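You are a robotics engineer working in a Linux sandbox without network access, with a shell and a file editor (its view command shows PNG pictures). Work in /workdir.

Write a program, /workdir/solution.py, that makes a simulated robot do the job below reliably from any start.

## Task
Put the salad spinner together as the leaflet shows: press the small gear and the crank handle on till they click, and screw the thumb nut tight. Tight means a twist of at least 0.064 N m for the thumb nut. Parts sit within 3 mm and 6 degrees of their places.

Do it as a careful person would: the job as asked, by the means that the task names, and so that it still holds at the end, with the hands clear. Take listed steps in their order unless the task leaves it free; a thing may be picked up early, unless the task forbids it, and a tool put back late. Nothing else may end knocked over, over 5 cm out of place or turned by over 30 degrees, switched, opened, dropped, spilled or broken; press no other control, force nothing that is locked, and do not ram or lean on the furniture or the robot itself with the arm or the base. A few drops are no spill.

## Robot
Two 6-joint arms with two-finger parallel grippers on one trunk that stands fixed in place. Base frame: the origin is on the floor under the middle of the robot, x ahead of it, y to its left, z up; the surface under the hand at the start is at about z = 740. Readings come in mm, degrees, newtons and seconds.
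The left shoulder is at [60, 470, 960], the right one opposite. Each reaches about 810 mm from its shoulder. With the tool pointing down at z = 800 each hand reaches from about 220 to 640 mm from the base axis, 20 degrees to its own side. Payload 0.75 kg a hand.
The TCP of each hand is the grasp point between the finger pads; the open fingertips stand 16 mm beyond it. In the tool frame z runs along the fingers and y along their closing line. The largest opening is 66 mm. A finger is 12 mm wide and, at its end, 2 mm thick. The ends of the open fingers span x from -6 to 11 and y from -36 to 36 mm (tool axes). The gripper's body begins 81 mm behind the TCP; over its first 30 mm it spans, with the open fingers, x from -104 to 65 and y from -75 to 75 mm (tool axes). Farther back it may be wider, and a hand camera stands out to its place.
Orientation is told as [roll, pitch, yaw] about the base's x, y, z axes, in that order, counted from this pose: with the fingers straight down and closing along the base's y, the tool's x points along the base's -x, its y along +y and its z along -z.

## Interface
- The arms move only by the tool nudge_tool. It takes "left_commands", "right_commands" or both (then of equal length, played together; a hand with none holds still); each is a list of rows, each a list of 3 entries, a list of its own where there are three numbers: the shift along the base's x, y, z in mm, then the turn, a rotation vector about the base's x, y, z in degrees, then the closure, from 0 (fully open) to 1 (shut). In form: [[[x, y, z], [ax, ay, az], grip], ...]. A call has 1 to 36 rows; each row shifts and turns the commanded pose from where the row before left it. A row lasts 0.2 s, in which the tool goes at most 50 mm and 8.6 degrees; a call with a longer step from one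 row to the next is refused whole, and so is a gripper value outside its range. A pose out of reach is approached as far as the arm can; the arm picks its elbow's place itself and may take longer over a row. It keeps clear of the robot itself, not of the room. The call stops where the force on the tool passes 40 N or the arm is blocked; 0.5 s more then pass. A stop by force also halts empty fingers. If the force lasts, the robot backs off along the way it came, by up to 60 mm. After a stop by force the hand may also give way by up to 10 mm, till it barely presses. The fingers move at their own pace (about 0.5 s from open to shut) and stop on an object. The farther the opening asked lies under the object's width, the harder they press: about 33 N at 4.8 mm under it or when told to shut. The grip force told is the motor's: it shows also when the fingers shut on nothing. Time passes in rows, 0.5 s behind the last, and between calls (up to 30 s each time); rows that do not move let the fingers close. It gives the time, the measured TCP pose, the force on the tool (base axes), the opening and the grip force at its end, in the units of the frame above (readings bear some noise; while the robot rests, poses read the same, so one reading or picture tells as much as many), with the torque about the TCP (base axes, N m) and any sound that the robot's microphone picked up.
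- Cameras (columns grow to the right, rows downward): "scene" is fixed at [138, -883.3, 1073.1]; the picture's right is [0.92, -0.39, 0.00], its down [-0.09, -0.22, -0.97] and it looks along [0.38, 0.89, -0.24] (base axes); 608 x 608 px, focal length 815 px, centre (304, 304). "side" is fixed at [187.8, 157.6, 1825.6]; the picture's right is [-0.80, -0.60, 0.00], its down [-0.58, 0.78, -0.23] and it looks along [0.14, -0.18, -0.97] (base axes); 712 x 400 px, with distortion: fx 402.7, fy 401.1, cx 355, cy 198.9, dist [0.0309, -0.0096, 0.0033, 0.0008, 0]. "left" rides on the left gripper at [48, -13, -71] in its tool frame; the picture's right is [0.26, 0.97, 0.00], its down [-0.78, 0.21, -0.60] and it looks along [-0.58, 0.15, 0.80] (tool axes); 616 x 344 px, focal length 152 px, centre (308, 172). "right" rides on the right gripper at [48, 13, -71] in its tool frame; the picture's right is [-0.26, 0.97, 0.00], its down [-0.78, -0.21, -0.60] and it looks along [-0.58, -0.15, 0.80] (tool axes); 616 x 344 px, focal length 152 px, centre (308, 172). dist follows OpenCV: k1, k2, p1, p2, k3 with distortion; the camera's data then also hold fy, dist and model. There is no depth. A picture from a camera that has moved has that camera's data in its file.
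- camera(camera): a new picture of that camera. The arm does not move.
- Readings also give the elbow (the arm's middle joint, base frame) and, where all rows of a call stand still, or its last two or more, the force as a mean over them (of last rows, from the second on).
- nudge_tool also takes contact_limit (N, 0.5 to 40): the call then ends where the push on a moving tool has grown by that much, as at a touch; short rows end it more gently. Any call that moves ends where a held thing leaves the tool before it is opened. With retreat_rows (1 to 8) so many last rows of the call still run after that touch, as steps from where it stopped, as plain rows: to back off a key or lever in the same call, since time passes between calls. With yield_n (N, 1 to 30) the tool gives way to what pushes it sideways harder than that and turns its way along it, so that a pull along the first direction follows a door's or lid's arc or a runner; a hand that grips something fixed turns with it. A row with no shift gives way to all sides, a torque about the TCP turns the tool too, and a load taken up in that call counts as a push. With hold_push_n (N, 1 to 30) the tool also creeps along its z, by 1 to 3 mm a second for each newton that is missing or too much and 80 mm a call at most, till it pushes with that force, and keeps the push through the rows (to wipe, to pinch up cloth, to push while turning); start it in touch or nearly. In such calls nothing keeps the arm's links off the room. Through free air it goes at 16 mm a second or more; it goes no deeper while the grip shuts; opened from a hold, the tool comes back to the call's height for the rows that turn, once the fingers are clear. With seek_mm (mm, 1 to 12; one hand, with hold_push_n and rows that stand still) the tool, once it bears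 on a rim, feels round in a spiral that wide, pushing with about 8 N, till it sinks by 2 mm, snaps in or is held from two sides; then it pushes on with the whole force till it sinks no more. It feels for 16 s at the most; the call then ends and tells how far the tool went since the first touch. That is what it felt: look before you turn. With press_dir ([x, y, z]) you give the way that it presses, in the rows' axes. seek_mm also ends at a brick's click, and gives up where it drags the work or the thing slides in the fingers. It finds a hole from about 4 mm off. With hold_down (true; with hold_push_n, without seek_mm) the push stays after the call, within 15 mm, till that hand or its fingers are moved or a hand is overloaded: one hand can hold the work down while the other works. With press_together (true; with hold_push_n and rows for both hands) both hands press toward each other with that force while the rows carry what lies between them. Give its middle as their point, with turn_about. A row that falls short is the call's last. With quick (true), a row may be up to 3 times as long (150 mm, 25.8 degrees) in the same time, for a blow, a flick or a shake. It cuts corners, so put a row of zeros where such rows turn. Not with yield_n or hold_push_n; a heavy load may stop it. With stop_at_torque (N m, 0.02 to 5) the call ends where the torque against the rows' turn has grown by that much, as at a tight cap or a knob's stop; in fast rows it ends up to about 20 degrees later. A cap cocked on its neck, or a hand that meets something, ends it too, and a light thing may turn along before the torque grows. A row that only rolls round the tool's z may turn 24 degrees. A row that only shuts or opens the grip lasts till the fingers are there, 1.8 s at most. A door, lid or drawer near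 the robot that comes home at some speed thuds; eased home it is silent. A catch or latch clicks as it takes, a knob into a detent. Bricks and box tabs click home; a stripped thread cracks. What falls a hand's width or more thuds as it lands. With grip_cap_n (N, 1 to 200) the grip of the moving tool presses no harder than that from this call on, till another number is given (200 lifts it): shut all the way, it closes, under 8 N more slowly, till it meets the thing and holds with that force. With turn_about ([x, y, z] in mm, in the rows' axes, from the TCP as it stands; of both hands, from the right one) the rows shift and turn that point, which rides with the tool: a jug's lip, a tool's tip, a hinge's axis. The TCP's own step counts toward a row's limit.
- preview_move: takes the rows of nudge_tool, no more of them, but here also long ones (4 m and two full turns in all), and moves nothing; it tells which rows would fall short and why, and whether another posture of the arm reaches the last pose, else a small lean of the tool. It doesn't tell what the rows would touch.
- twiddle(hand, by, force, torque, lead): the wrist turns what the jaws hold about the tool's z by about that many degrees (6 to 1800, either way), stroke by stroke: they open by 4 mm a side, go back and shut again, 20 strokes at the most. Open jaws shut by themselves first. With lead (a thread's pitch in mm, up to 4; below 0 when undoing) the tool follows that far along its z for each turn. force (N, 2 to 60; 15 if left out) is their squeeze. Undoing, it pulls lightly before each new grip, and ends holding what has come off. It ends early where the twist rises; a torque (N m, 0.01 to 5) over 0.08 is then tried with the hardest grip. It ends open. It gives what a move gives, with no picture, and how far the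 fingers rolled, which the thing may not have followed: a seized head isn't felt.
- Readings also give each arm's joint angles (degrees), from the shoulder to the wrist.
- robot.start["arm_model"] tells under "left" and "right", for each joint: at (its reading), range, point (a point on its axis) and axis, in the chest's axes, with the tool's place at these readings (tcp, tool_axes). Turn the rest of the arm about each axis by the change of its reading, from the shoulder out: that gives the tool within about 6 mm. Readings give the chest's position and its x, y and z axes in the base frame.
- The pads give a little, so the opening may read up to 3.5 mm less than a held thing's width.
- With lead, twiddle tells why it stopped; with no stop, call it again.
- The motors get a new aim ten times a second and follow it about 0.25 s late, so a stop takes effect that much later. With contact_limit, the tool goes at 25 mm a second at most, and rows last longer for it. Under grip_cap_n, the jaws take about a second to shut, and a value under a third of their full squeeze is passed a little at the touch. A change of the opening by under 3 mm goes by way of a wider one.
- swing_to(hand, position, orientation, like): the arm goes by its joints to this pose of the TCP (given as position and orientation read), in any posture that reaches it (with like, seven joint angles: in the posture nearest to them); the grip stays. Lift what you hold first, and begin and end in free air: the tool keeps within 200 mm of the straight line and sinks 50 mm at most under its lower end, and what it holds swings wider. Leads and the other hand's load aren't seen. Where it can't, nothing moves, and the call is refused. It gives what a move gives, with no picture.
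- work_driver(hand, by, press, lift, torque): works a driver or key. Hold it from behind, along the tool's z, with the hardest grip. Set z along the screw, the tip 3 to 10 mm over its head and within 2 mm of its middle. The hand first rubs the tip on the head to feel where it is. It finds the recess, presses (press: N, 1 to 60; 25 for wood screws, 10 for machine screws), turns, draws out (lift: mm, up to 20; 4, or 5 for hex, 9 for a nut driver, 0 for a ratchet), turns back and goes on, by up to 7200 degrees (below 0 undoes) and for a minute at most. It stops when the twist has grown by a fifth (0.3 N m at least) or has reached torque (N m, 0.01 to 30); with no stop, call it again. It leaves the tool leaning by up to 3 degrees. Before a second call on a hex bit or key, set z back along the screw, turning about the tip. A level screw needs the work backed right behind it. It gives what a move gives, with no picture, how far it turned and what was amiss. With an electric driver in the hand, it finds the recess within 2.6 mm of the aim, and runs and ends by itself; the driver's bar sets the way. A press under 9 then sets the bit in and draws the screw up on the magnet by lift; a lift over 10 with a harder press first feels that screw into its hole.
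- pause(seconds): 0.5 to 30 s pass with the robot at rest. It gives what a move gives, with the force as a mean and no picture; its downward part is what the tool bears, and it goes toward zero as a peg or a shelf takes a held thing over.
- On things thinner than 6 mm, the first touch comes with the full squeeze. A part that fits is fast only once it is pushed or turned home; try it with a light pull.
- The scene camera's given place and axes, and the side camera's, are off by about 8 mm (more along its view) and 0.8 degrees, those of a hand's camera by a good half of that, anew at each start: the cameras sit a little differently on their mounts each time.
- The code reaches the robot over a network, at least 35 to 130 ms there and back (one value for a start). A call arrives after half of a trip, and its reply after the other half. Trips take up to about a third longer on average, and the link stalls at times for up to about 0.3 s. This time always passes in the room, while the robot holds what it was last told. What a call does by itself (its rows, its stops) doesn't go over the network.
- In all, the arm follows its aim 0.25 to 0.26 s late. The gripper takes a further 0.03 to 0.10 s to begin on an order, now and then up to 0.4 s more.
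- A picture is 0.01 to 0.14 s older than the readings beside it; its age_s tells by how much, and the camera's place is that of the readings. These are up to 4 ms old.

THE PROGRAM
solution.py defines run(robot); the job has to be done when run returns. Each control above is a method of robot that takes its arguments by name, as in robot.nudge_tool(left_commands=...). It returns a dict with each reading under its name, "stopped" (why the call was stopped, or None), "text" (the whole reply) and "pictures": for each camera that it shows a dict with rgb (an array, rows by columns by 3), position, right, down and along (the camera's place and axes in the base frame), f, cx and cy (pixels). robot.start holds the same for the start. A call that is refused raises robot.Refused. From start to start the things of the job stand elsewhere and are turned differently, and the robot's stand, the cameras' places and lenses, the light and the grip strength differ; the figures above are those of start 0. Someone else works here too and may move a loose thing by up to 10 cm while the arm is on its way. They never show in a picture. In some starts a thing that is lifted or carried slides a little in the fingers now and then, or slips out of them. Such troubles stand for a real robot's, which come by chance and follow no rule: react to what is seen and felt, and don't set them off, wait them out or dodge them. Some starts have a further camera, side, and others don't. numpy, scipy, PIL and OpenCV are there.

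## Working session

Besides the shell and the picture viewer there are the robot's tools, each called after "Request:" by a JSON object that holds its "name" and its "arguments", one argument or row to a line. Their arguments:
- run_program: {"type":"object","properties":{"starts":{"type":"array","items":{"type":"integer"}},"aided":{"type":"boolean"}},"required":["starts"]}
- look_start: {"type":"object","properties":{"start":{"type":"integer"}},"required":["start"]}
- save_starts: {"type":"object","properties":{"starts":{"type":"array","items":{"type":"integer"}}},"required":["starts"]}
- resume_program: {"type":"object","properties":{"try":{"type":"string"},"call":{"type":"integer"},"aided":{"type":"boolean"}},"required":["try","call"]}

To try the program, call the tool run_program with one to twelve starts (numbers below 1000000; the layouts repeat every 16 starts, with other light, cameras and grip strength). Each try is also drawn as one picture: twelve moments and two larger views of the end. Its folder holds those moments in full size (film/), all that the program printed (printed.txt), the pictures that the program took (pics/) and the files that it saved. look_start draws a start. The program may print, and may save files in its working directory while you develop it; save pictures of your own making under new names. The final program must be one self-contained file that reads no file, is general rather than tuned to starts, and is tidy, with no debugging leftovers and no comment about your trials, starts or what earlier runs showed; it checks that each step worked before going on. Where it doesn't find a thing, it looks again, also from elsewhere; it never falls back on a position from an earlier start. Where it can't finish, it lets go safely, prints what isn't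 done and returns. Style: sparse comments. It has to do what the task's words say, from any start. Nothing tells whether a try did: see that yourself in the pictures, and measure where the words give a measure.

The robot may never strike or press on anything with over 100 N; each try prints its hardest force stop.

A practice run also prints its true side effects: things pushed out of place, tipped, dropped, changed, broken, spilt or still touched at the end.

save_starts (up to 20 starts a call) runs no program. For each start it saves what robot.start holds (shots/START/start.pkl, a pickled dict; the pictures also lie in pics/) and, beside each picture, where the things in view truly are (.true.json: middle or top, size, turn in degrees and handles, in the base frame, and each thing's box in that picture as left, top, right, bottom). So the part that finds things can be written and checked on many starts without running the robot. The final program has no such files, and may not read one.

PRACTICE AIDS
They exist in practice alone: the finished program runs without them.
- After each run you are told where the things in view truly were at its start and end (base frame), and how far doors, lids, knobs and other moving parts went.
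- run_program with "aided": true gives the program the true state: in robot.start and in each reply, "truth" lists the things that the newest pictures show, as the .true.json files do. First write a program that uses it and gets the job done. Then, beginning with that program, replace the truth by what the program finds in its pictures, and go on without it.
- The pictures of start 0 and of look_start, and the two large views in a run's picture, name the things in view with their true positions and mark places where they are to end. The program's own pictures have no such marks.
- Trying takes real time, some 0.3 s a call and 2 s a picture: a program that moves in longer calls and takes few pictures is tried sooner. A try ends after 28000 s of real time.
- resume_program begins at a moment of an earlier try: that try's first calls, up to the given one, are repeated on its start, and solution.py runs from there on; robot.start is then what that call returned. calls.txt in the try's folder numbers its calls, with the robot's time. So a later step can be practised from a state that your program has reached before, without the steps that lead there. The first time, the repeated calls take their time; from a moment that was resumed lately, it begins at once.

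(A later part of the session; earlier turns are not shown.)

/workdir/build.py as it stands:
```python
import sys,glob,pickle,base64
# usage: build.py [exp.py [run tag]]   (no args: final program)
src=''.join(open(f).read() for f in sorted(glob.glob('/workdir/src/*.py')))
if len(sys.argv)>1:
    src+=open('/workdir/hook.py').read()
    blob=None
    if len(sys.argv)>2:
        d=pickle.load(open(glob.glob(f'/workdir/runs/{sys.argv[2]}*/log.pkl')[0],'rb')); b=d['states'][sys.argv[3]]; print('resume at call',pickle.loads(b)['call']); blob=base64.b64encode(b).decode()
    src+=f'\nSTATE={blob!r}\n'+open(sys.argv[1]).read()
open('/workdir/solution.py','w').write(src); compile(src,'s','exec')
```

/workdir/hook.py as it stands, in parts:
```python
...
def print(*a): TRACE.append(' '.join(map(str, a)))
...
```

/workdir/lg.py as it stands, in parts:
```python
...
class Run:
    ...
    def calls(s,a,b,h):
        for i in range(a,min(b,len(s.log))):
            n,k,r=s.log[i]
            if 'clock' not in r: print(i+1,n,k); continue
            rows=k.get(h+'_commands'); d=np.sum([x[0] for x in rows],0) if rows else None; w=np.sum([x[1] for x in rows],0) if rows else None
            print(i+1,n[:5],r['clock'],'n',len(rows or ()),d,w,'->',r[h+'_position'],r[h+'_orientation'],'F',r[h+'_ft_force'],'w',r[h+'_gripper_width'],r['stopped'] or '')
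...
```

```bash
cd /workdir && cat src/50_job.py | sed -n 470,860p
```

```text
    # ------------------------------------------------------------ making room

    def choose_spot(self):
        """Where on the bare table both arms can work on the spinner, and one can stand upright over its stud."""
        table, bowl = self.table, self.parts["bowl"].p
        cost = sum((np.maximum(table.distance(shoulder(side)) - 560, 0) / scale) ** 2
                   for side, scale in (("left", 40), ("right", 50)))
        inward = flat(shoulder("right")) - table.cells
        studs = table.cells + STUD * inward / np.linalg.norm(inward, axis=2, keepdims=True)
        reach = np.min([np.linalg.norm(studs - flat(shoulder(side)), axis=2) for side in SIDE], 0)
        cost += (np.maximum(reach - UPRIGHT_REACH + 25, 0) / 15) ** 2
        cost += sum(0.5 * (elbow_room(self.parts[name].p - table.cells) < 5) for name in SMALL)
        cost += (np.maximum(100 - table.margin, 0) / 18) ** 2 + table.distance(bowl) / 800 + 0.3
        usable = (table.tray == 0) & (table.margin > 82) & (table.cells[..., 0] > max(table.edge + 80, 350))
        for name in ("basket", "disc", "lid"):
            usable &= table.distance(self.parts[name].p) > FACES[name][0] + 105
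        cost[table.cell(bowl)] -= 0.3
        usable[table.cell(bowl)] = True
        return table.best(np.where(usable, cost, np.inf), "bowl")

    def move_bowl(self, arm):
        bowl = self.parts["bowl"].p
        out = unit(flat(arm.shoulder - bowl))
        R = rot(np.cross(UP, out) * 11) @ spin(heading(out * SIDE[arm.side]) - 90) @ DOWN
        p = flat(bowl + out * 85.5 - R[:, 0] * 2.5, TABLE + 80)
        arm.closure = 0.45
        arm.travel(p - 45 * R[:, 2], R, 0.0)
        pose = detect(arm.look(), "bowl", TABLE, bowl, 130)
        if pose and norm(flat(pose.p - bowl)) > 12:
            return
        arm.move(p - 15 * R[:, 2], R, 10.0)
        if arm.lower(p, R):
            arm.grip(0)
            if 1.2 < arm.width < 7:
                p, R = arm.pose
                there = p + flat(self.spot - bowl)
                lift = 24 + max((HEIGHTS[name] for name in SMALL for t in np.linspace(0, 1, 9)
                                 if norm(flat(bowl + t * (self.spot - bowl) - self.parts[name].p)) < 105), default=0)
                arm.rise(lift, 8.0)
                arm.travel(there + lift * UP, R, 0.0, 12.0)
                arm.lower(there - 3 * UP, R)
                self.parts["bowl"].p = self.spot.copy()
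            arm.grip(30)
        arm.move(arm.pose[0] - 50 * R[:, 2], R, 15.0)

    def make_room(self):
        """Sets the bowl where both arms reach it, with no small part close by."""
        self.inspect(self.nearest(self.parts["bowl"].p), "bowl")
        self.spot = self.choose_spot()
        for _ in range(5):
            for name in SMALL:
                if elbow_room(self.parts[name].p - self.spot) < 0:
                    self.set_aside(name)
            if norm(flat(self.parts["bowl"].p - self.spot)) < 16:
                return
            arm = self.nearest(self.parts["bowl"].p)
            if self.review(self.inspect(arm, "bowl"), self.spot):
                self.spot = self.choose_spot()
            else:
                self.move_bowl(arm)
                self.inspect(arm, "bowl")
        raise Failed("the bowl could not be set in reach")

    # ------------------------------------------------------------ putting parts on

    def entry(self, name):
        seat = SEATS[name]
        return self.parts[seat.parent].at(seat.x + self.beyond_pin[0] * (name == "handle"), seat.entry)

    def lid_turn(self, arm, p):
        """The lid's turn, within that arm's reach, with which its stud points at the right shoulder."""
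        easy = self.level_turn(arm, p)
        error = stud_error(p, easy)
        for angle in np.linspace(error - np.clip(error, -25, 25), 0, 12):
            tool = arm.tool_pose(p + 35 * UP, spin(angle) @ easy)
            if arm.stretch(*tool) < REACH - 5 and abs(arm.inverse(*tool)[5]) < 160:
                break
        return spin(angle) @ easy

    def meshing_turn(self, stud):
        """The wheel's turn that puts its teeth between the gear's, with the crank pointing outward."""
        gear = self.parts["gear"]
        outward = heading(stud - gear.p)
        return spin(outward + wrap(6 - 0.4 * wrap(heading(gear.R[:, 0]) - outward, 30), 12))

    def bowl_change(self, before):
        """How much of the bowl's foot differs from an earlier picture of the idle hand."""
        now, bowl = before.arm.look(), self.parts["bowl"].p
        foot = np.vstack([turned((r, 0), (r, 20)) for r in range(56, 100, 4)])
        foot = now.pixels(bowl + foot[foot @ unit(flat(now.eye - bowl)) > 15])

        def hues(view):
            layers = [view.sample(gaussian_filter(layer, 1) + 15, foot) for layer in np.moveaxis(view.rgb, 2, 0)]
            return np.diff(np.log(layers), axis=0)

        change = hues(before) - hues(now)
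        return np.mean(np.linalg.norm(change - np.median(change, 1)[:, None], axis=0) > 0.09)

    def measure(self, arm):
        """Looks at the held part and at what it goes on; gives how high it stands over its seat."""
        view, name = arm.look(), arm.holds
        seat = SEATS[name]
        part, parent = self.measure_held(arm, view), self.parts[seat.parent]
        if name == "handle":
            view.hide(view.hidden + placed("nut", Pose(parent.at(0, 22))))
        if name in SMALL:
            turn = 3.0 if seat.parent == "wheel" else 0.01
            pose = fit(SHAPES[seat.parent], view, parent, (6, 3, 2, 1.5), (4, 4, 2), 1.0, turn)
            if pose.support > 0.35:
                self.parts[seat.parent] = parent = pose
            elif part.p[2] > self.entry(name)[2] + (18 if pose.support > 0.15 else 4):
                raise Failed(f"the {seat.parent} is not where it was")
        gap = part.p[2] - parent.at(seat.x, seat.home)[2]
        unseen = not part.support and (name in SMALL or gap > seat.entry - seat.home)
        if unseen or gap < -6 or name == "handle" and tilt_of(part.R) > 14:
            raise Failed(f"the {name} sits askew in the fingers")
        return gap

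    def lid_under_handle(self, arm, lid):
        view = arm.look()
        view.hide(placed("handle", arm.part_pose()) + placed("wheel", self.parts["wheel"]))
        guesses = [Pose(lid.p + shift, lid.R) for shift in [0] + [5 * toward(a) for a in range(0, 360, 90)]]
        return max((fit(SHAPES["lid"], view, guess, (8, 4, 2, 1.5), (4, 4, 4), 4.0) for guess in guesses),
                   key=lambda pose: pose.support)

    def press_on_pin(self, arm, p, Q):
        """Feeds the handle bit by bit past the pin's top at p, then on till it clicks. False if it catches there."""
        level = self.lid_under_handle(arm, self.parts["lid"])
        for depth in (0, 4):
            left = arm.push(*arm.tool_pose(p - depth * UP, Q), 0.0)
            lid = self.lid_under_handle(arm, level)
            tips = lid.support < 0.7 * level.support or tilt_of(lid.R) > 3.2
            if self.link.snapped:
                return True
            if tips or left > 2.5:
                self.beyond_pin.rotate(-1)
                return False
        arm.push(*arm.tool_pose(flat(arm.part_pose().p, p[2] - 20), Q), SEATS["handle"].force)
        if not self.link.snapped:
            raise Failed("the handle does not click on")
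        return True

    def insert(self, arm, name, Q):
        """Brings the held part down on its seat; where it catches, tries again a little to the side."""
        seat = SEATS[name]
        depth, self.link.snapped = seat.entry - seat.home, False
        out = unit(flat(self.entry(name) - arm.shoulder))
        across, stride = np.cross(UP, out), 1.3 if name in SMALL else 3.0
        for a, b in [(0, 0), (0, 0), (-1, 0), (1, 0), (0, 1), (0, -1), *product((1.5, -1.5), repeat=2)]:
            target = lambda: self.entry(name) + stride * (a * out + b * across)
            above = arm.tool_pose(target() + (10 if name == "handle" else 8) * UP, Q)
            if arm.stretch(*above) > REACH + 15:
                raise Failed(f"the {name} sits askew in the fingers")
            arm.lower(*above)
            if self.measure(arm) > depth:
                arm.aim(arm.held.p, target(), 0.55 if name in ("nut", "handle") else 0.8)
            arm.dip(max(arm.part_pose().p[2] - target()[2], 0) + 3)
            if name == "handle":
                if self.press_on_pin(arm, target(), Q):
                    return
                arm.rise(22, 5.0)
                self.measure(arm)
                continue
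            home = target() - (depth + 5) * UP
            arm.push(*arm.tool_pose(home, Q), 0.0)
            if name in CLICKS and self.link.snapped:
                return
            gap = self.measure(arm)
            if gap < depth - 2 or gap < seat.slack:
                arm.push(*arm.tool_pose(flat(arm.part_pose().p, home[2]), Q), seat.force)
                if name in CLICKS and self.link.snapped:
                    return
                gap = self.measure(arm) if gap > seat.slack else gap
            if gap < seat.slack:
                return
            if name == "wheel" and gap < 13:
                Q = spin(wrap(heading(Q[:, 0]) + 4 - heading(self.entry(name) - self.parts["gear"].p), 12)
                         + heading(self.entry(name) - self.parts["gear"].p))
            arm.rise(max(depth - gap, 0) + (9 if name == "nut" else 16), 5.0)
        raise Failed(f"the {name} does not go on")

    def seated(self, arm, name):
        """Looks whether the part sits in its place."""
        seat = SEATS[name]
        home = self.parts[seat.parent].at(seat.x, seat.home)
        view = self.look_from(arm, home - 15 * unit(flat(home - arm.shoulder)))
        pose = detect(view, name, home[2], home, 45, known=self.parts[name].R)
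        if pose is None:
            return False
        self.parts[name] = pose
        off = 25 if name in ("basket", "lid") else 7  # these two only sink when centred, and may take the bowl along
        return norm(flat(pose.p - home)) < off and pose.p[2] - home[2] < seat.slack + 1.5 and tilt_of(pose.R) < 4

    def press_home(self, arm, name):
        """Presses on the part's top with the shut fingers."""
        if self.seated(arm, name):
            R, top = arm.pose[1], self.parts[name].at(0, HEIGHTS[name])
            p = top - R @ [3.8, 0, 15.65]
            arm.closure = 1.0
            arm.travel(p + 25 * UP, R, 0.0, 15.0)
            arm.lower(p + 4 * UP, R)
            arm.push(p - 8 * UP, R, 28.0, 3.0)
            arm.rise(35)

    def put_on(self, name):
        if name in self.carriers and name not in self.mounted and self.seated(self.take(self.carriers[name]), name):
            return self.mounted.append(name)
        arm, lean, needed = self.choose_arm(name, self.entry(name))
        if name in SMALL and needed > max(lean + 8, 20):
            self.set_aside(name)
            arm, lean, _ = self.choose_arm(name, self.entry(name))
        covers = name not in SMALL and norm(flat(self.parts[name].p - self.parts["bowl"].p)) < 60
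        view = self.inspect(arm, name if covers else SEATS[name].parent)
        if name == "basket" and norm(flat(self.parts["bowl"].p - self.spot)) > 30:
            self.make_room()
            view = self.inspect(self.take(arm.side), "bowl")
        if name == "wheel":
            gear = detect(view, "gear", self.level_of("gear"), self.parts["lid"].p, 20)
            self.parts["gear"] = gear or self.parts["gear"]
        before, target = None, self.entry(name)
        if name not in SMALL:
            before, self.carriers[name] = self.other(arm.side).look(), arm.side
        self.pick(arm, name, self.lean_for(arm, target + 35 * UP, REACH - 15))
        if lies(self.parts[name]):
            raise Failed(f"the {name} has fallen over")
        if name == "wheel":
            Q = self.meshing_turn(target)
        else:
            Q = self.lid_turn(arm, target) if name == "lid" else self.level_turn(arm, target)
        self.carry(arm, target + 25 * UP if name in SMALL else flat(target, self.ceiling), Q)
        self.measure(arm)
        if before and name not in self.doubted and self.bowl_change(before) > 0.16:
            self.doubted.add(name)
            raise Failed("the spinner seems to have been moved")
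        self.insert(arm, name, Q)
        self.release(arm)
        if name in CLICKS and not self.link.snapped:
            self.press_home(arm, name)
        seated = self.seated(arm, name)
        if not (self.link.snapped if name in CLICKS else seated):
            raise Failed(f"the {name} is not home")
        self.mounted += [name] * (name not in self.mounted)

    def turn_lid(self):
        """Puts the lid on anew if its stud points away from the right arm."""
        for _ in range(3):
            if abs(stud_error(self.parts["lid"].p, self.parts["lid"].R)) > 50:
                self.put_on("lid")

    # ------------------------------------------------------------ the thumb nut

    def find_nut(self, view):
        wheel = self.parts["wheel"]
        nut = detect(view, "nut", min(self.parts["nut"].p[2], wheel.p[2] + 27), wheel.p, 40)
        if nut is None:
            raise Failed("the nut is not on the stud")
        self.parts["nut"] = nut
        return flat(nut.p, wheel.p[2] + 43)

    def reach_round_nut(self, arm, p, R):
        arm.closure = 1 - 38 / OPEN
        arm.travel(astride(p, R) + 35 * UP, R, 0.0)
        if not arm.lower(astride(p, R) + UP, R):
            raise Failed("the fingers don't get round the nut")
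        arm.send([arm.joints])

    def pinch_nut(self, arm, force):
        arm.grip(0, grip_cap_n=force)
        return abs(arm.width - WIDTHS["nut"]) < 2.5

    def swing_lid(self, point, side):
        """Turns the lid, pushing the nut with the open fingers, till that point over it faces that shoulder."""
        arm = self.nearest(self.parts["lid"].p)
        angle = wrap(heading(shoulder(side) - self.parts["lid"].p) - heading(point - self.parts["lid"].p))
        p = self.find_nut(self.inspect(arm, "wheel"))
        middle = flat(self.parts["lid"].p, p[2])
        arc = [(a, middle + spin(a) @ (p - middle)) for a in np.linspace(0, angle, int(abs(angle) / 15) + 2)]
        lean = max(self.lean_for(arm, q + 35 * UP, REACH - 20) for _, q in arc)
        R = rot(lean * unit(np.cross(p - arm.shoulder, UP))) @ tool_frame(heading(middle - p), 0)
        self.reach_round_nut(arm, p, R)
        for a, q in arc[1:]:
            arm.move(astride(q, R @ spin(-a)), R @ spin(-a), 5.0)
        self.parts["wheel"].p = flat(arc[-1][1], self.parts["wheel"].p[2])
        arm.rise(35)
        self.find_nut(self.inspect(arm, "wheel"))

    def face_nut(self):
        """The arm that is nearest to the nut, and where its tool has to stand."""
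        arm = self.nearest(self.parts["nut"].p)
        p, R = arm.pose
        arm.swing_to(arm.drawn_in(p + 30 * UP, R), R)
        return arm, self.find_nut(self.inspect(arm, "wheel"))

    def turn_till_tight(self, arm, free):
        """Small turns at the thread's end, bearing down so that the spinner stays put. free is the idle torque."""
        p, R = arm.pose
        arm.move(p - 4 * UP, R)
        twists = []
        for _ in range(12):
            arm.roll(2.5)
            twists.append(arm.read("torque")[2] - free)
            tight = twists[-1] > 0.22 or sum(twists[-2:]) > 0.32
            if tight:
                break
        arm.send([arm.joints])
        return tight or sorted(twists)[-3] > 0.11

    def screw_nut(self):
        arm, p = self.face_nut()
        least, side = min((norm(flat(self.parts["lid"].p - shoulder(side))) - STUD, side) for side in SIDE)
        if norm(flat(p - arm.shoulder)) > max(UPRIGHT_REACH, least + 8):
            self.swing_lid(p, side)
            arm, p = self.face_nut()
        self.reach_round_nut(arm, p, tool_frame(heading(p - arm.shoulder) + 150, 0))
        free, tight = [0.0], False
        for _ in range(14):
            if not self.pinch_nut(arm, 15):
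                break
            stopped = arm.roll(150 - arm.twist, 20.0 if self.strokes < FREE_STROKES else 9.0, stop_at_torque=0.08)
            self.strokes += 1
            free += [] if stopped else [arm.read("torque")[2]]
            arm.grip(37)
            miss = p - arm.pose[0]
            if stopped and abs(miss[2]) < 7:
                arm.roll(min(100 - arm.twist, 0))
                with suppress(Failed):  # the fingers may hide it
                    p = self.find_nut(arm.look())
                arm.aim(np.zeros(3), flat(p, arm.pose[0][2]), 1.2)
                tight = self.pinch_nut(arm, 20) and self.turn_till_tight(arm, np.median(free))
            if stopped or np.abs(miss).max() > 7:
                break
            arm.play_rows([(0.6 * miss * (np.abs(miss) > [1.5, 1.5, 2.0]), np.zeros(3))])
            arm.roll(-150 - arm.twist)
        arm.grip(38, grip_cap_n=200)
        arm.rise(35)
        self.find_nut(self.inspect(arm, "wheel"))
        if not tight or self.parts["nut"].p[2] - self.parts["wheel"].p[2] > 26.5:
            raise Failed("the nut is not tight")

    def turn_crank(self):
        for _ in range(2):
            if self.lean_for(self.arms["right"], self.entry("handle") + 35 * UP, REACH - 15) > 22:
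                self.swing_lid(self.entry("handle"), "right")

    # ------------------------------------------------------------ the whole job

    def let_go(self):
        """Sets down what a hand still holds, and draws the hands up."""
        for arm in self.arms.values():
            name = arm.holds
            if name and arm.width > 0.5 * WIDTHS[name]:
                arm.rise(max(self.ceiling - arm.part_pose().p[2], 0), 8.0)
                self.put_aside(arm)
            elif arm.pose[0][2] < self.ceiling - 10:
                arm.grip(min(arm.width + 14, OPEN), grip_cap_n=200)
                arm.rise(self.ceiling + 10 - arm.pose[0][2])
            arm.holds = None

    def attempt(self, step, tries=8):
        for _ in range(tries):
            try:
                self.let_go()
                step()
                return True
            except Failed as trouble:
                print(f"Trouble: {trouble}.")
        return False

    def steps(self):
        put = lambda name: lambda: self.put_on(name)
        return [("find the parts", self.survey), ("set the bowl in reach", self.make_room),
                ("put the basket in", put("basket")), ("put the drive disc on", put("disc")),
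                ("put the lid on", put("lid")), ("turn the lid's stud into reach", self.turn_lid),
                ("press the small gear on", put("gear")), ("put the crank wheel on", put("wheel")),
                ("put the thumb nut on", put("nut")), ("screw the thumb nut tight", self.screw_nut),
                ("turn the crank into reach", self.turn_crank), ("press the crank handle on", put("handle"))]

    def clear_hands(self):
        for arm in self.arms.values():
            self.park(arm)


def run(robot):
    job = Job(robot)
    steps = job.steps()
    while steps and job.attempt(steps[0][1]):
        steps.pop(0)
    job.attempt(job.clear_hands)
    print("Not done: " + "; ".join(words for words, _ in steps) if steps else "The salad spinner is put together.")
```

```bash
cd /workdir && cat src/35_find.py; cat lg.py; cat x23.py; cat x9.py
```

```text
# ---------------------------------------------------------------- finding parts

# radius and height of the round face that shows best from above
FACES = {"bowl": (74, 4), "basket": (78, 62), "disc": (79, 8), "lid": (91, 9),
         "wheel": (35, 6), "gear": (14, 8), "nut": (13.5, 10), "handle": (12, 20)}
# how the wheel lies on its back and the other small parts on their sides
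FALLEN = {"wheel": rot([-165.7, 0, 0]) @ spin(-90), "gear": rot([-90, 0, 0]), "nut": rot([-90, 0, 0]),
          "handle": rot([-83, 0, 0])}
WORKTOP = np.array([[225.0, -640.0], [715.0, 640.0]])


def round_mask(radius, size):
    return (np.hypot(*np.ogrid[-size:size + 1, -size:size + 1]) <= radius).astype(np.float32)


def candidates(view, name, base, near=None, within=None):
    """Places on the plane at height base where a round patch has the part's colour and size."""
    radius, level = FACES[name]
    step = 2.0 if radius < 40 else 4.0
    low, high = WORKTOP if near is None else (near[:2] - within, near[:2] + within)
    corner, size = low - radius - 20, ((high - low + 2 * radius + 40) / step).astype(int)
    clear = view.from_above(view.clear(), base + level, corner, size, step)
    like = view.from_above(view.colour(SHAPES[name].colour), base + level, corner, size, step) * clear
    band = lambda a, b: round_mask(b / step, int(b / step) + 1) - round_mask(a / step, int(b / step) + 1)
    bands = (band(61, 74), band(25, 55)) if name == "bowl" else (band(-1, radius), band(radius + 4, radius + 14))
    (inside, inside_seen), (outside, outside_seen) = (
        [cv2.filter2D(m, -1, k / k.sum(), borderType=cv2.BORDER_CONSTANT) for m in (like, clear)] for k in bands)
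    score = inside / (inside_seen + 0.02) - outside / (outside_seen + 0.02)
    score *= np.minimum(inside_seen, outside_seen) > (0.7 if radius < 40 else 0.4)
    found = []
    for _ in range(4):
        i = np.array(np.unravel_index(np.argmax(score), score.shape))
        if score[tuple(i)] < 0.25:
            break
        place = corner + i * step
        if np.all(place > np.maximum(low, WORKTOP[0] - 50)) and np.all(place < np.minimum(high, WORKTOP[1])):
            found.append((np.r_[place, base], float(score[tuple(i)])))
        cv2.circle(score, (int(i[1]), int(i[0])), int(1.5 * radius / step), 0, -1)
    return found


def best_turn(view, pose, colour, inside, beside, angles):
    """The pose turned about its axis so that the inside points show the colour, but not those angles beside them."""
    outside = np.vstack([inside @ spin(a).T for a in beside])

    def mean(points, R):
        uv = view.pixels(pose.p + points @ R.T)
        seen = view.sample(view.clear(), uv)
        return np.sum(view.sample(view.colour(colour), uv) * seen), np.sum(seen)

    def contrast(R):
        (a, m), (b, n) = mean(inside, R), mean(outside, R)
        return (a / m - b / n) * min(m / len(inside) * 1.5, 1) if min(m, n) > 1 else 0.0

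    return Pose(pose.p, max((pose.R @ spin(a) for a in angles), key=contrast))


def with_turn(view, name, pose):
    """Finds how the part is turned, for those where it shows."""
    if name == "wheel":
        crank = [(x, y, 22) for x in range(30, 56, 3) for y in (-4, 0, 4)] + [(PIN, 0, z) for z in range(22, 37)]
        return best_turn(view, pose, "green", np.array(crank), (-30, 30), range(0, 360, 2))
    if name == "gear":
        tips = np.vstack([circle(r, 10, count=12) for r in (13, 14, 15)])
        return best_turn(view, pose, "orange", tips, (15,), range(0, 30, 3))
    return pose


def rib_outline(margin):
    """Points that far outside the edges of the lid's rib, its boss and its stud."""
    rib = [(x, side * (10.4 + margin), 20) for x in range(18, 38) for side in (1, -1)]
    stud = turned((4 + margin, 46), (4 + margin, 50), (3.5 + margin, 54), x=STUD, count=12)
    return np.vstack([rib, circle(14.7 + margin, 21, x=STUD, count=20), stud])


def turn_to_stud(view, lid, known):
    """Turns the lid's pose to where its rib and stud show; if they are hidden, to the known turn."""
    turns = lid.R @ np.array([spin(a) for a in range(360)])
    sides = np.array([view.pixels(lid.p + rib_outline(margin) @ turns.swapaxes(1, 2)) for margin in (-1, 1)])
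    seen = view.sample(view.clear(), sides).min(0)
    steps = np.minimum(np.ptp(view.sample(view.colour("dark"), sides), axis=0), 0.25)  # either way, for steel glints
    score = np.sum(steps * seen, 1) / (seen.sum(1) + 29)
    if known is not None and score.max() < 0.085:
        lid.R = lid.R @ spin(heading(lid.R.T @ known[:, 0]))
        return
    lid.R = turns[np.argmax(score)]
    tip = fit(STUD_TIP, view, Pose(lid.at(STUD, 54)), (3, 2, 1.5), (2, 2, 0.01), 0.01)
    angle = heading(lid.R.T @ (tip.p - lid.p))
    if tip.support > 0.35 and tip.count > 8 and abs(angle) < 3:
        lid.R = lid.R @ spin(angle)


def lies(pose):
    return tilt_of(pose.R) > 45


def on_its_head(name, pose):
    return name != "wheel" and tilt_of(pose.R) > 135


def lowest(name, R):
    return np.min(np.vstack(SHAPES[name].solids) @ R[2])


def footing(name, pose):
    """The height of what a part stands or lies on."""
    return pose.p[2] + (lowest(name, pose.R) if name in FALLEN else 0)


def fallen_wheel(view, p):
    """The best fit of the wheel propped up on something or on its back, where a level one would show at p."""
    middle, crank = view.on_plane(view.pixels(p + 6 * UP), p[2] + 22) + 2 * UP, circle(5, -7, x=52, count=12)
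    back = best_turn(view, Pose(middle), "green", crank, (-30, 30), range(0, 360, 3)).R
    upright = with_turn(view, "wheel", Pose(p + 3 * UP)).R
    guesses = [(WHEEL_FROM_BELOW, Pose(middle + 4 * toward(a), spin(b - 90) @ back @ FALLEN["wheel"]))
               for a in (0, 120, 240) for b in (-8, -4, 0, 4, 8)]
    guesses += [(SHAPES["wheel"], Pose(p + 6 * UP, rot(12 * toward(a)) @ spin(b) @ upright))
                for a in range(0, 360, 90) for b in (-4, 0, 4)]
    return max((fit(shape, view, guess, (8, 4, 2, 1.5), (30, 30, 4), 10.0, 3.0) for shape, guess in guesses),
               key=lambda pose: pose.support)


def fallen_part(view, name, p):
    """The best fit of the part on its side, or of the handle on its head, where a standing one would show at p."""
    if name == "wheel":
        return fallen_wheel(view, p)
    radius, half, tilt = {"gear": (16.3, 6.5, 3.0), "nut": (13.5, 7, 0.7), "handle": (11.4, 15, 0.7)}[name]
    middle = view.on_plane(view.pixels(p + FACES[name][1] * UP), p[2] + radius)
    rolls = (-10, 0, 10) if name == "gear" else (0,)
    turns = [spin(a) @ FALLEN[name] @ spin(b) for a in range(0, 360, 30) for b in rolls]
    guesses = [(SHAPES[name], Pose(middle - half * R[:, 2], R)) for R in turns]
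    guesses += [(HANDLE_FROM_BELOW, Pose(middle + 18 * UP, DOWN))] * (name == "handle")
    return max((fit(shape, view, guess, (4, 2, 1.5), (30, 30, 2), tilt, 15.0) for shape, guess in guesses),
               key=lambda pose: pose.support)


def turn_over_if_underside_shows(view, name, pose):
    """The gear's underside is known by its bore, the nut's by the shade round its collar."""
    darker, lighter, z, contrast = {"gear": (2, 8, 10, 0.5), "nut": (10, 7, 14, 0.05)}[name]
    uv = view.pixels(pose.p + np.array([circle(darker, z), circle(lighter, z)]))
    shade = view.sample(view.colour("dark"), uv) * view.sample(view.clear(), uv).min(0)
    if np.median(shade[0] - shade[1]) > contrast:
        pose.p, pose.R = pose.at(0, z), pose.R @ DOWN


def detect(view, name, base=TABLE + 2, near=None, within=None, avoid=(), known=None, least=0.5):
    """The best fit of the part in the picture, or None. known is how the part was turned when last seen."""
    best, big, on_table = None, FACES[name][0] > 40, base < TABLE + 15
    spans, tilt = ((8, 4, 2, 1.5), 3.0) if big else ((4, 2, 1.5), 0.7)
    turn = 3.0 if name in ("wheel", "gear") else 0.01
    for p, score in candidates(view, name, base, near, within):
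        if any(norm(flat(p - c)) < r for c, r in avoid):
            continue
        guesses = [Pose(p) if big else with_turn(view, name, Pose(p))]
        if name == "wheel" and known is not None:
            guesses.append(Pose(p, spin(heading(known[:, 0]))))
        for shift in [np.zeros(3)] + [3 * toward(a) for a in range(0, 360, 90) if near is not None and score > 0.5]:
            pose = max((fit(SHAPES[name], view, Pose(guess.p + shift, guess.R), spans, (30, 30, 3), tilt, turn)
                        for guess in guesses), key=lambda pose: pose.support)
            pose.score = score * pose.support
            if pose.support > least and abs(pose.p[2] - base) < 22 and (best is None or pose.score > best.score):
                best = pose
            if pose.support > (0.88 if big else 0.7):
                break
        doubt, enough, sight = {"wheel": (0.62, 0.55, 600), "handle": (0.85, 0.7, 600)}.get(name, (0.75, 0.7, 300))
        close = near is not None and norm(p - view.eye) < sight
        if name in FALLEN and on_table and close and score > 0.4 and pose.support < doubt:
            pose = fallen_part(view, name, p)
            pose.score = score * (pose.support - 0.1)
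            if pose.support > enough and (best is None or pose.score > best.score):
                best = pose
    if best and name == "lid":
        turn_to_stud(view, best, known)
    if best and name in ("gear", "nut") and on_table and not lies(best):
        turn_over_if_underside_shows(view, name, best)
    return best


def slide(shape, view, guess, turns, leans):
    """The held part's pose, searched along the ways in which it can slide, tip and turn in the fingers."""
    edges = [e for e in shape.outline(view, guess.p, guess.R, 4.0) if e[3] == shape.colour]
    if not edges:
        return guess
    points, _, normals = (np.vstack([e[i] for e in edges]) for i in range(3))
    pivot, best = view.p + 8 * view.R[:, 2], (-np.inf, guess)
    like, clear, limit = view.colour(shape.colour), view.clear(), np.array(view.rgb.shape[1::-1]) - 1
    at = lambda image, uv: image[tuple(np.moveaxis(np.clip(np.rint(uv), 0, limit).astype(int), 2, 0)[::-1])]
    shifts = np.mgrid[-6:6.1:1.0, 0:1, -9:30.1:1.5].reshape(3, -1).T
    strict = 1.5 * (len(edges) > 1)  # among several rings, one that misses the part shows that they are mixed up
    for tip, lean in product(range(-15, 16, 3), leans):
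        swung = rot(view.R @ [lean, tip, 0])
        p = pivot + swung @ (guess.p - pivot) + shifts @ view.R.T
        for turn in turns:
            R = swung @ guess.R @ spin(turn)
            uv = view.pixels(p[:, None] + points @ R.T)
            seen, inside = at(clear, uv), at(like, uv - 2.5 * normals)
            step = (inside - at(like, uv + 2.5 * normals) - strict * (1 - inside)) * seen
            score = step.sum(1) / (seen.sum(1) + 0.2 * len(points))
            score = score - 0.004 * (abs(tip) + 2 * abs(lean) + np.linalg.norm(shifts, axis=1))
            best = max(best, (score.max(), Pose(p[np.argmax(score)], R)), key=lambda c: c[0])
    return best[1]
from dev import *
def ori(o): return Rotation.from_euler('xyz',o,degrees=True).as_matrix()@DOWN
class Run:
    def __init__(s,tag):
        s.dir=glob.glob(f'/workdir/runs/{tag}*/')[0]; s.d=pickle.load(open(s.dir+'log.pkl','rb')); s.log=s.d['log']; s.fits=s.d['fits']; s.cache={}
    def view(s,i,arm=None,hidden=()):
        r=s.d['views'][i]; a=FakeArm(r['side'])
        if arm is None: arm=next((f['arm'] for f in s.fits[::-1] if f['view']==i),None) or next(f['arm'] for f in s.fits[::-1] if s.d['views'][f['view']]['side']==r['side'])
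        a.offset,a.lens,a.gain,a.bias=arm
        pic=dict(r['picture']); pic['rgb']=cv2.imdecode(pic['png'],1); v=View(a,pic,r['width']); v.hide(hidden); v.truth=r['truth']; v.call=r['call']; return v
    def calls(s,a,b,h):
        for i in range(a,min(b,len(s.log))):
            n,k,r=s.log[i]
            if 'clock' not in r: print(i+1,n,k); continue
            rows=k.get(h+'_commands'); d=np.sum([x[0] for x in rows],0) if rows else None; w=np.sum([x[1] for x in rows],0) if rows else None
            print(i+1,n[:5],r['clock'],'n',len(rows or ()),d,w,'->',r[h+'_position'],r[h+'_orientation'],'F',r[h+'_ft_force'],'w',r[h+'_gripper_width'],r['stopped'] or '')
    def show(s,sel,n=5,size=380,name='a'):
        ims=[]
        for f in sel:
            v=s.view(f['view'],f['arm'],f['hidden']); p,R,su,c=f['result']
            ims.append(draw(v,STUD_TIP if f['name']=='stud' else HANDLE_FROM_BELOW if f['name']=='head' else WHEEL_FROM_BELOW if f['name']=='below' else SHAPES[f['name']],Pose(p,R),size,text=f"v{f['view']} {f['name']} {f['by']} {su:.2f}/{c}"))
        sheet(ims,n,name)
    def pics(s,idx,n=3,k=1,name='a'):
        sheet([cv2.resize(cv2.imdecode(s.d['views'][i]['picture']['png'],1)[...,::-1],None,fx=k,fy=k,interpolation=cv2.INTER_CUBIC) for i in idx],n,name)
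def run(robot):
    for t in robot.start.get('truth', []): TRUTH[t['name'].split()[-1]] = t
    j=Job(robot)
    if STATE: restore(j,STATE)
    try: go(j)
    except Exception: print(traceback.format_exc()); _print('CRASH')
    dump()
DROPS = []; RNG = []
_carry = Job.carry
def carry(j, arm, p, Q):
    name = arm.holds
    if name in DROPS and traceback.extract_stack()[-2].name == 'put_on':
        DROPS.remove(name)
        tool, R = arm.tool_pose(p, Q); p0, R0 = arm.pose
        h = tool[2] + max(j.ceiling - p[2], 0); a = arm.drawn_in(flat(p0, h), R0); b = arm.drawn_in(flat(tool, h), R)
        d = RNG[0].uniform(10, 225); up = norm(a - p0)
        def at(d):
            if d < up: return p0 + (a - p0) * d / up, R0
            t = min((d - up) / norm(b - a), 1); q0, q1 = arm.inverse(a, R0), arm.inverse(b, R)
            return a + (b - a) * t, arm.forward(q0 + (q1 - q0) * t)[1]
        if d > up: arm.move(a, R0, 25.0)
        arm.move(*at(d), 25.0)
        arm.closure = 1 - (arm.width + 10) / OPEN
        arm.move(*at(d + 40), 25.0)
        j.link.call('pause', seconds=1.0); arm.grip(0); arm.look()
        print(f'Trouble DROP {name} {d:.0f} {tr(name)}')
        raise Failed('left')
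    return _carry(j, arm, p, Q)
Job.carry = carry
def go(j):
    RNG.append(np.random.default_rng(int(abs(j.link.reading['right_position'][0] * 10 + j.link.reading['left_ft_force'][0] * 1000))))
    if not STATE: DROPS.extend(RNG[0].choice(list(SEATS), 4, replace=False))
    whole(j)
def dump():
    open('trace.txt', 'w').write('\n'.join(TRACE) + '\n'); _print([l[8:60] for l in TRACE if l.startswith(('Trouble', 'NOT')) and l != 'Trouble: left.'])
    pickle.dump(dict(log=LOG, fits=FITS, views=VIEWS, states=STATES), open('log.pkl', 'wb'))
def run(robot):
    for t in robot.start.get('truth', []): TRUTH[t['name'].split()[-1]] = t
    j=Job(robot)
    if STATE: restore(j,STATE)
    try: go(j)
    except Exception: print(traceback.format_exc()); _print('CRASH')
    dump()
def go(j): whole(j)
```

View /workdir/runs/086_start194/film.png

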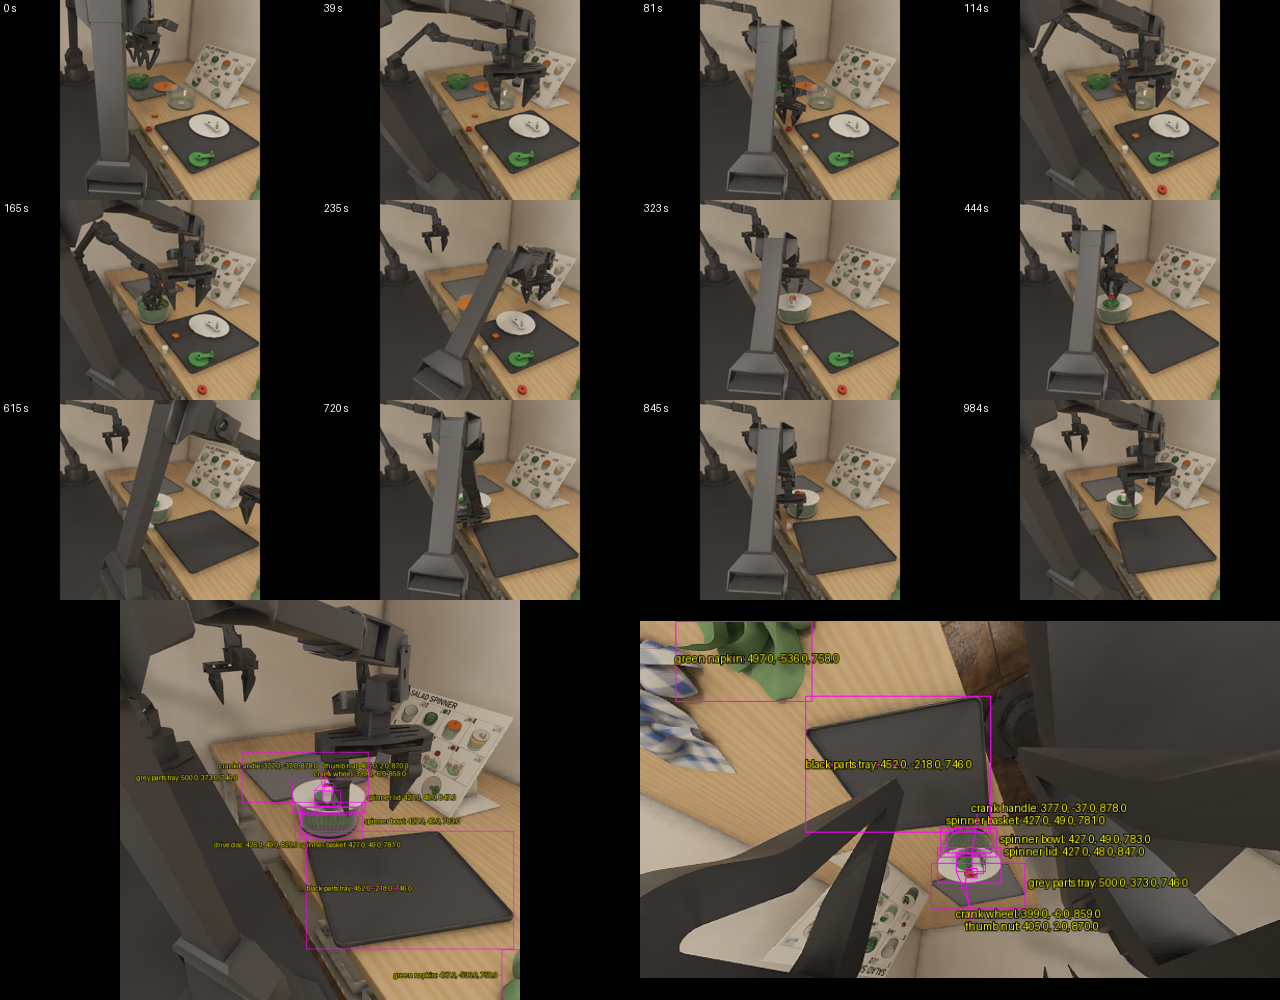

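```bash
cd /workdir && cat > t116.py <<'E'
from lg import *
np.set_printoptions(precision=0,suppress=True)
r=Run('086_start194')
last=None
for i,v in enumerate(r.d['views']):
    if v['call']>446 and v['call']<600:
        t={k:(np.round(x.get('middle',x.get('top'))).tolist()) for k,x in v['truth'].items() if k in('tray','handle','bowl')} if isinstance(v['truth'],dict) else None
        print(i,v['call'],v['side'],t)
r.calls(484,492,'right')
r.calls(514,540,'right')
E
python3 t116.py | cut -c1-230
```

```text
AttributeError: 'NoneType' object has no attribute 'rint'

The above exception was the direct cause of the following exception:

Traceback (most recent call last):
  File "/workdir/t116.py", line 7, in <module>
    t={k:(np.round(x.get('middle',x.get('top'))).tolist()) for k,x in v['truth'].items() if k in('tray','handle','bowl')} if isinstance(v['truth'],dict) else None
          ~~~~~~~~^^^^^^^^^^^^^^^^^^^^^^^^^^^^^^
TypeError: loop of ufunc does not support argument 0 of type NoneType which has no callable rint method
```

```bash
cd /workdir && cat > t116.py <<'E'
from lg import *
np.set_printoptions(precision=0,suppress=True)
r=Run('086_start194')
print(r.d['views'][80]['truth'].get('tray'), r.d['views'][80]['truth'].keys())
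print([(i,v['call'],v['side'][0]) for i,v in enumerate(r.d['views']) if 446<v['call']<600])
r.calls(484,492,'right')
r.calls(514,540,'right')
E
python3 t116.py | cut -c1-900
```

```text
{'name': 'grey parts tray', 'centre': [500.0, 373.0, 746.0], 'size': [300.0, 340.0, 12.0], 'yaw': -88.0, 'tilt': 0, 'foot_top_z': [740.0, 752.0]} dict_keys(['bowl', 'basket', 'disc', 'lid', 'wheel', 'gear', 'nut', 'handle', 'tray', 'leaflet', 'napkin', 'towel'])
[(78, 450, 'r'), (79, 452, 'r'), (80, 455, 'r'), (81, 458, 'r'), (82, 460, 'r'), (83, 462, 'r'), (84, 464, 'r'), (85, 468, 'l'), (86, 472, 'r'), (87, 476, 'l'), (88, 479, 'l'), (89, 481, 'l'), (90, 483, 'l'), (91, 485, 'l'), (92, 490, 'r'), (93, 493, 'r'), (94, 495, 'r'), (95, 497, 'r'), (96, 499, 'r'), (97, 502, 'r'), (98, 506, 'l'), (99, 509, 'l'), (100, 511, 'l'), (101, 513, 'l'), (102, 515, 'l'), (103, 517, 'l'), (104, 525, 'r'), (105, 528, 'r'), (106, 531, 'r'), (107, 541, 'r'), (108, 551, 'r'), (109, 554, 'r'), (110, 556, 'r'), (111, 565, 'r'), (112, 576, 'r'), (113, 578, 'r'), (114, 581, 'r'), (115, 584, 'r'), (116, 586, 'r'), (117, 593, 'r'), (118, 599, 'r')]
485 camera {'camera': 'left'}
486 nudge 602.4 n 0 None None -> [298.2, -319.4, 1007.4] [0.8, -0.4, 80.8] F [2.7, 1.3, -0.3] w 65.8 
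487 nudge 605.0 n 0 None None -> [298.0, -319.4, 1007.5] [0.8, -0.5, 80.8] F [3.6, 2.7, 0.6] w 65.8 
488 nudge 608.1 n 12 [ 394. -229.  -94.] [ 11. -18. -87.] -> [688.6, -545.1, 907.7] [-1.0, -18.7, -6.2] F [-12.3, 1.0, -2.1] w 65.8 
489 nudge 609.5 n 3 [ 15.  -2. -94.] [ 1. -1.  0.] -> [701.3, -547.6, 814.1] [-0.3, -19.3, -6.4] F [-11.5, 2.0, 1.2] w 65.8 
490 camera {'camera': 'right'}
491 nudge 611.3 n 4 [-12.   2. 130.] [-0. -2.  0.] -> [690.2, -546.6, 924.1] [-0.2, -20.0, -6.6] F [2.4, -0.8, -3.4] w 65.8 
492 nudge 612.2 n 2 [13. -1. -8.] [-1. -4.  0.] -> [703.6, -547.9, 918.9] [-0.2, -24.4, -6.6] F [15.5, -1.7, -0.2] w 65.8 
515 camera {'camera': 'left'}
516 nudge 640.6 n 0 None None -> [296.2, -316.4, 1002.5] [0.8, -0.3, 81.3] F [3.4, 1.5, -1.5] w 65.8 
517 camera {'camera': 'left'}
518 nudge 641.6 n 0 None None -> [296.1, -316.5, 1002.5] [0.8, -0.3, 81.3] F [1.4, 1.6, 0.0] w 65.8 
519 nudge 644.2 n 0 None None -> [296.0, -316.6, 1002.6] [0.8, -0.3, 81.3] F [2.3, 1.8, -0.9] w 65.8 
520 nudge 649.0 n 20 [-21. 300. -88.] [ 29. -34. -48.] -> [276.4, -22.9, 911.3] [-2.7, -35.7, 25.8] F [-1.8, -5.7, 0.5] w 65.8 
521 nudge 650.2 n 3 [  -1.   -6. -100.] [ 1.  1. -0.] -> [279.4, -18.8, 886.3] [-1.5, -39.1, 25.5] F [-0.3, -1.0, -2.6] w 65.8 stopped in row 3 (right hand): the force on the tool passed its limit at 55 N (the readings are from after the stop); the commanded pose is now the measured one
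522 nudge 651.2 n 2 [0. 0. 0.] [0. 0. 0.] -> [279.2, -19.5, 885.8] [-1.5, -38.9, 25.1] F [-0.1, -0.9, -1.1] w 65.8 
523 nudge 652.6 n 4 [ 2.  1. 42.] [ 1. -0. -0.] -> [277.5, -18.4, 919.7] [-1.5, -38.8, 25.3] F [-0.1, 1.6, -4.4] w 65.8 
524 nudge 654.8 n 4 [  -5.   -9. -122.] [-2.  3.  0.] -> [273.7, -23.5, 815.6] [-0.6, -36.0, 24.6] F [0.8, 0.6, 2.2] w 65.8 
525 camera {'camera': 'right'}
526 nudge 656.5 n 4 [  2.   5. 122.] [ 2. -0. -0.] -> [274.0, -21.3, 918.8] [-1.0, -36.1, 24.8] F [-0.2, 1.7, -4.7] w 65.8 
527 nudge 659.6 n 12 [  2.  -0. -12.] [-27.  32.  35.] -> [277.9, -20.4, 920.3] [0.8, 1.1, 63.8] F [-3.7, -7.3, -0.6] w 65.8 
528 camera {'camera': 'right'}
529 nudge 665.9 n 27 [ 25. -48.   9.] [  31.   47. -153.] -> [302.6, -67.5, 921.8] [-0.4, 31.8, -98.3] F [5.2, 6.0, -1.2] w 65.8 
530 nudge 668.1 n 8 [  -3.   -0. -132.] [2. 0. 0.] -> [303.1, -69.8, 802.7] [0.2, 35.2, -97.6] F [0.3, -0.3, 2.3] w 65.8 
531 camera {'camera': 'right'}
532 nudge 669.6 n 2 [  4.   8. -17.] [ 1. -0.  1.] -> [304.3, -64.0, 782.5] [0.0, 35.2, -97.4] F [-2.5, -3.1, 3.1] w 39.5 
533 nudge 670.6 n 2 [  1.  -4. -15.] [-0.  0. -0.] -> [303.7, -63.3, 770.3] [0.2, 35.6, -96.9] F [-1.0, -1.8, 2.2] w 39.5 
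534 nudge 671.4 n 1 [ 1. -1. -6.] [-0.  0. -0.] -> [303.5, -66.1, 763.6] [-0.3, 35.0, -97.5] F [-3.4, -2.8, 3.4] w 39.5 
535 nudge 672.2 n 1 [ 0.  1. -5.] [ 0. -0.  0.] -> [305.3, -64.5, 762.8] [0.4, 35.4, -96.6] F [-3.8, -5.9, 8.5] w 39.3 
536 nudge 673.0 n 1 [-6. -4. -7.] [-1.  1. -0.] -> [305.8, -63.1, 762.4] [0.5, 35.8, -96.7] F [-2.8, -2.5, 13.4] w 39.5 
537 nudge 678.8 n 2 [0. 0. 0.] [0. 0. 0.] -> [307.7, -63.9, 762.2] [0.6, 35.9, -96.8] F [1.5, -0.7, 11.4] w 25.5 
538 nudge 680.5 n 2 [0. 0. 0.] [0. 0. 0.] -> [307.8, -63.8, 762.3] [0.5, 35.9, -96.9] F [1.3, 0.4, 0.7] w 39.7 
539 nudge 682.3 n 5 [ 5.  7. 60.] [ 2. -1.  0.] -> [302.6, -65.2, 800.1] [-0.9, 34.8, -97.9] F [2.1, 0.9, -4.5] w 39.7 
540 nudge 683.6 n 1 [ 1. -6. -3.] [-0. -1. -0.] -> [303.3, -67.7, 799.2] [0.0, 34.8, -96.9] F [4.5, 5.4, -3.1] w 65.7 
```

```bash
cd /workdir && python3 build.py x9.py && cat sm.py fin.py | head -70
```

```text
import sys,glob,re
# short summary of runs: sm.py 031
for d in sorted(glob.glob(f'/workdir/runs/{sys.argv[1]}*/')):
    print('#####',d); L=open((glob.glob(d+'trace.txt') or [d+'printed.txt'])[0]).read().splitlines(); dips=0
    for l in L:
        if ' dip:' in l: dips+=1
        if l.startswith('=='): print(l.split()[1]+'@'+l.split()[4]+'/'+str(dips),end=' '); dips=0
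        if re.search(r'Trouble|BLOCKED.*,\d\d+\.\d$|MOVED|search|NOT DONE|Traceback|Error|heard: (?!snap)|stopped(?!.*torque)|False',l): print('\n',l[:170])
    print()
import sys,glob,pickle,numpy as np
np.set_printoptions(precision=1,suppress=True,linewidth=200)
for tag in sys.argv[1:]:
  for d in sorted(glob.glob(f'/workdir/runs/{tag}*/')):
    L=pickle.load(open(d+'log.pkl','rb'))['log']; T={}
    for n,k,r in L:
        for t in r.get('truth',[]): T[t['name'].split()[-1]]=t
    c=lambda n:np.array(T[n]['centre'][:2])
    print(d[-12:],' '.join(f"{n}{c(n)-c('bowl')} z{T[n]['foot_top_z'][0]} t{T[n].get('tilt')}" for n in('basket','disc','lid','gear')), [ (T[n]['foot_top_z'][0],T[n].get('tilt')) for n in ('wheel','nut','handle')])
print(T['lid'])
```

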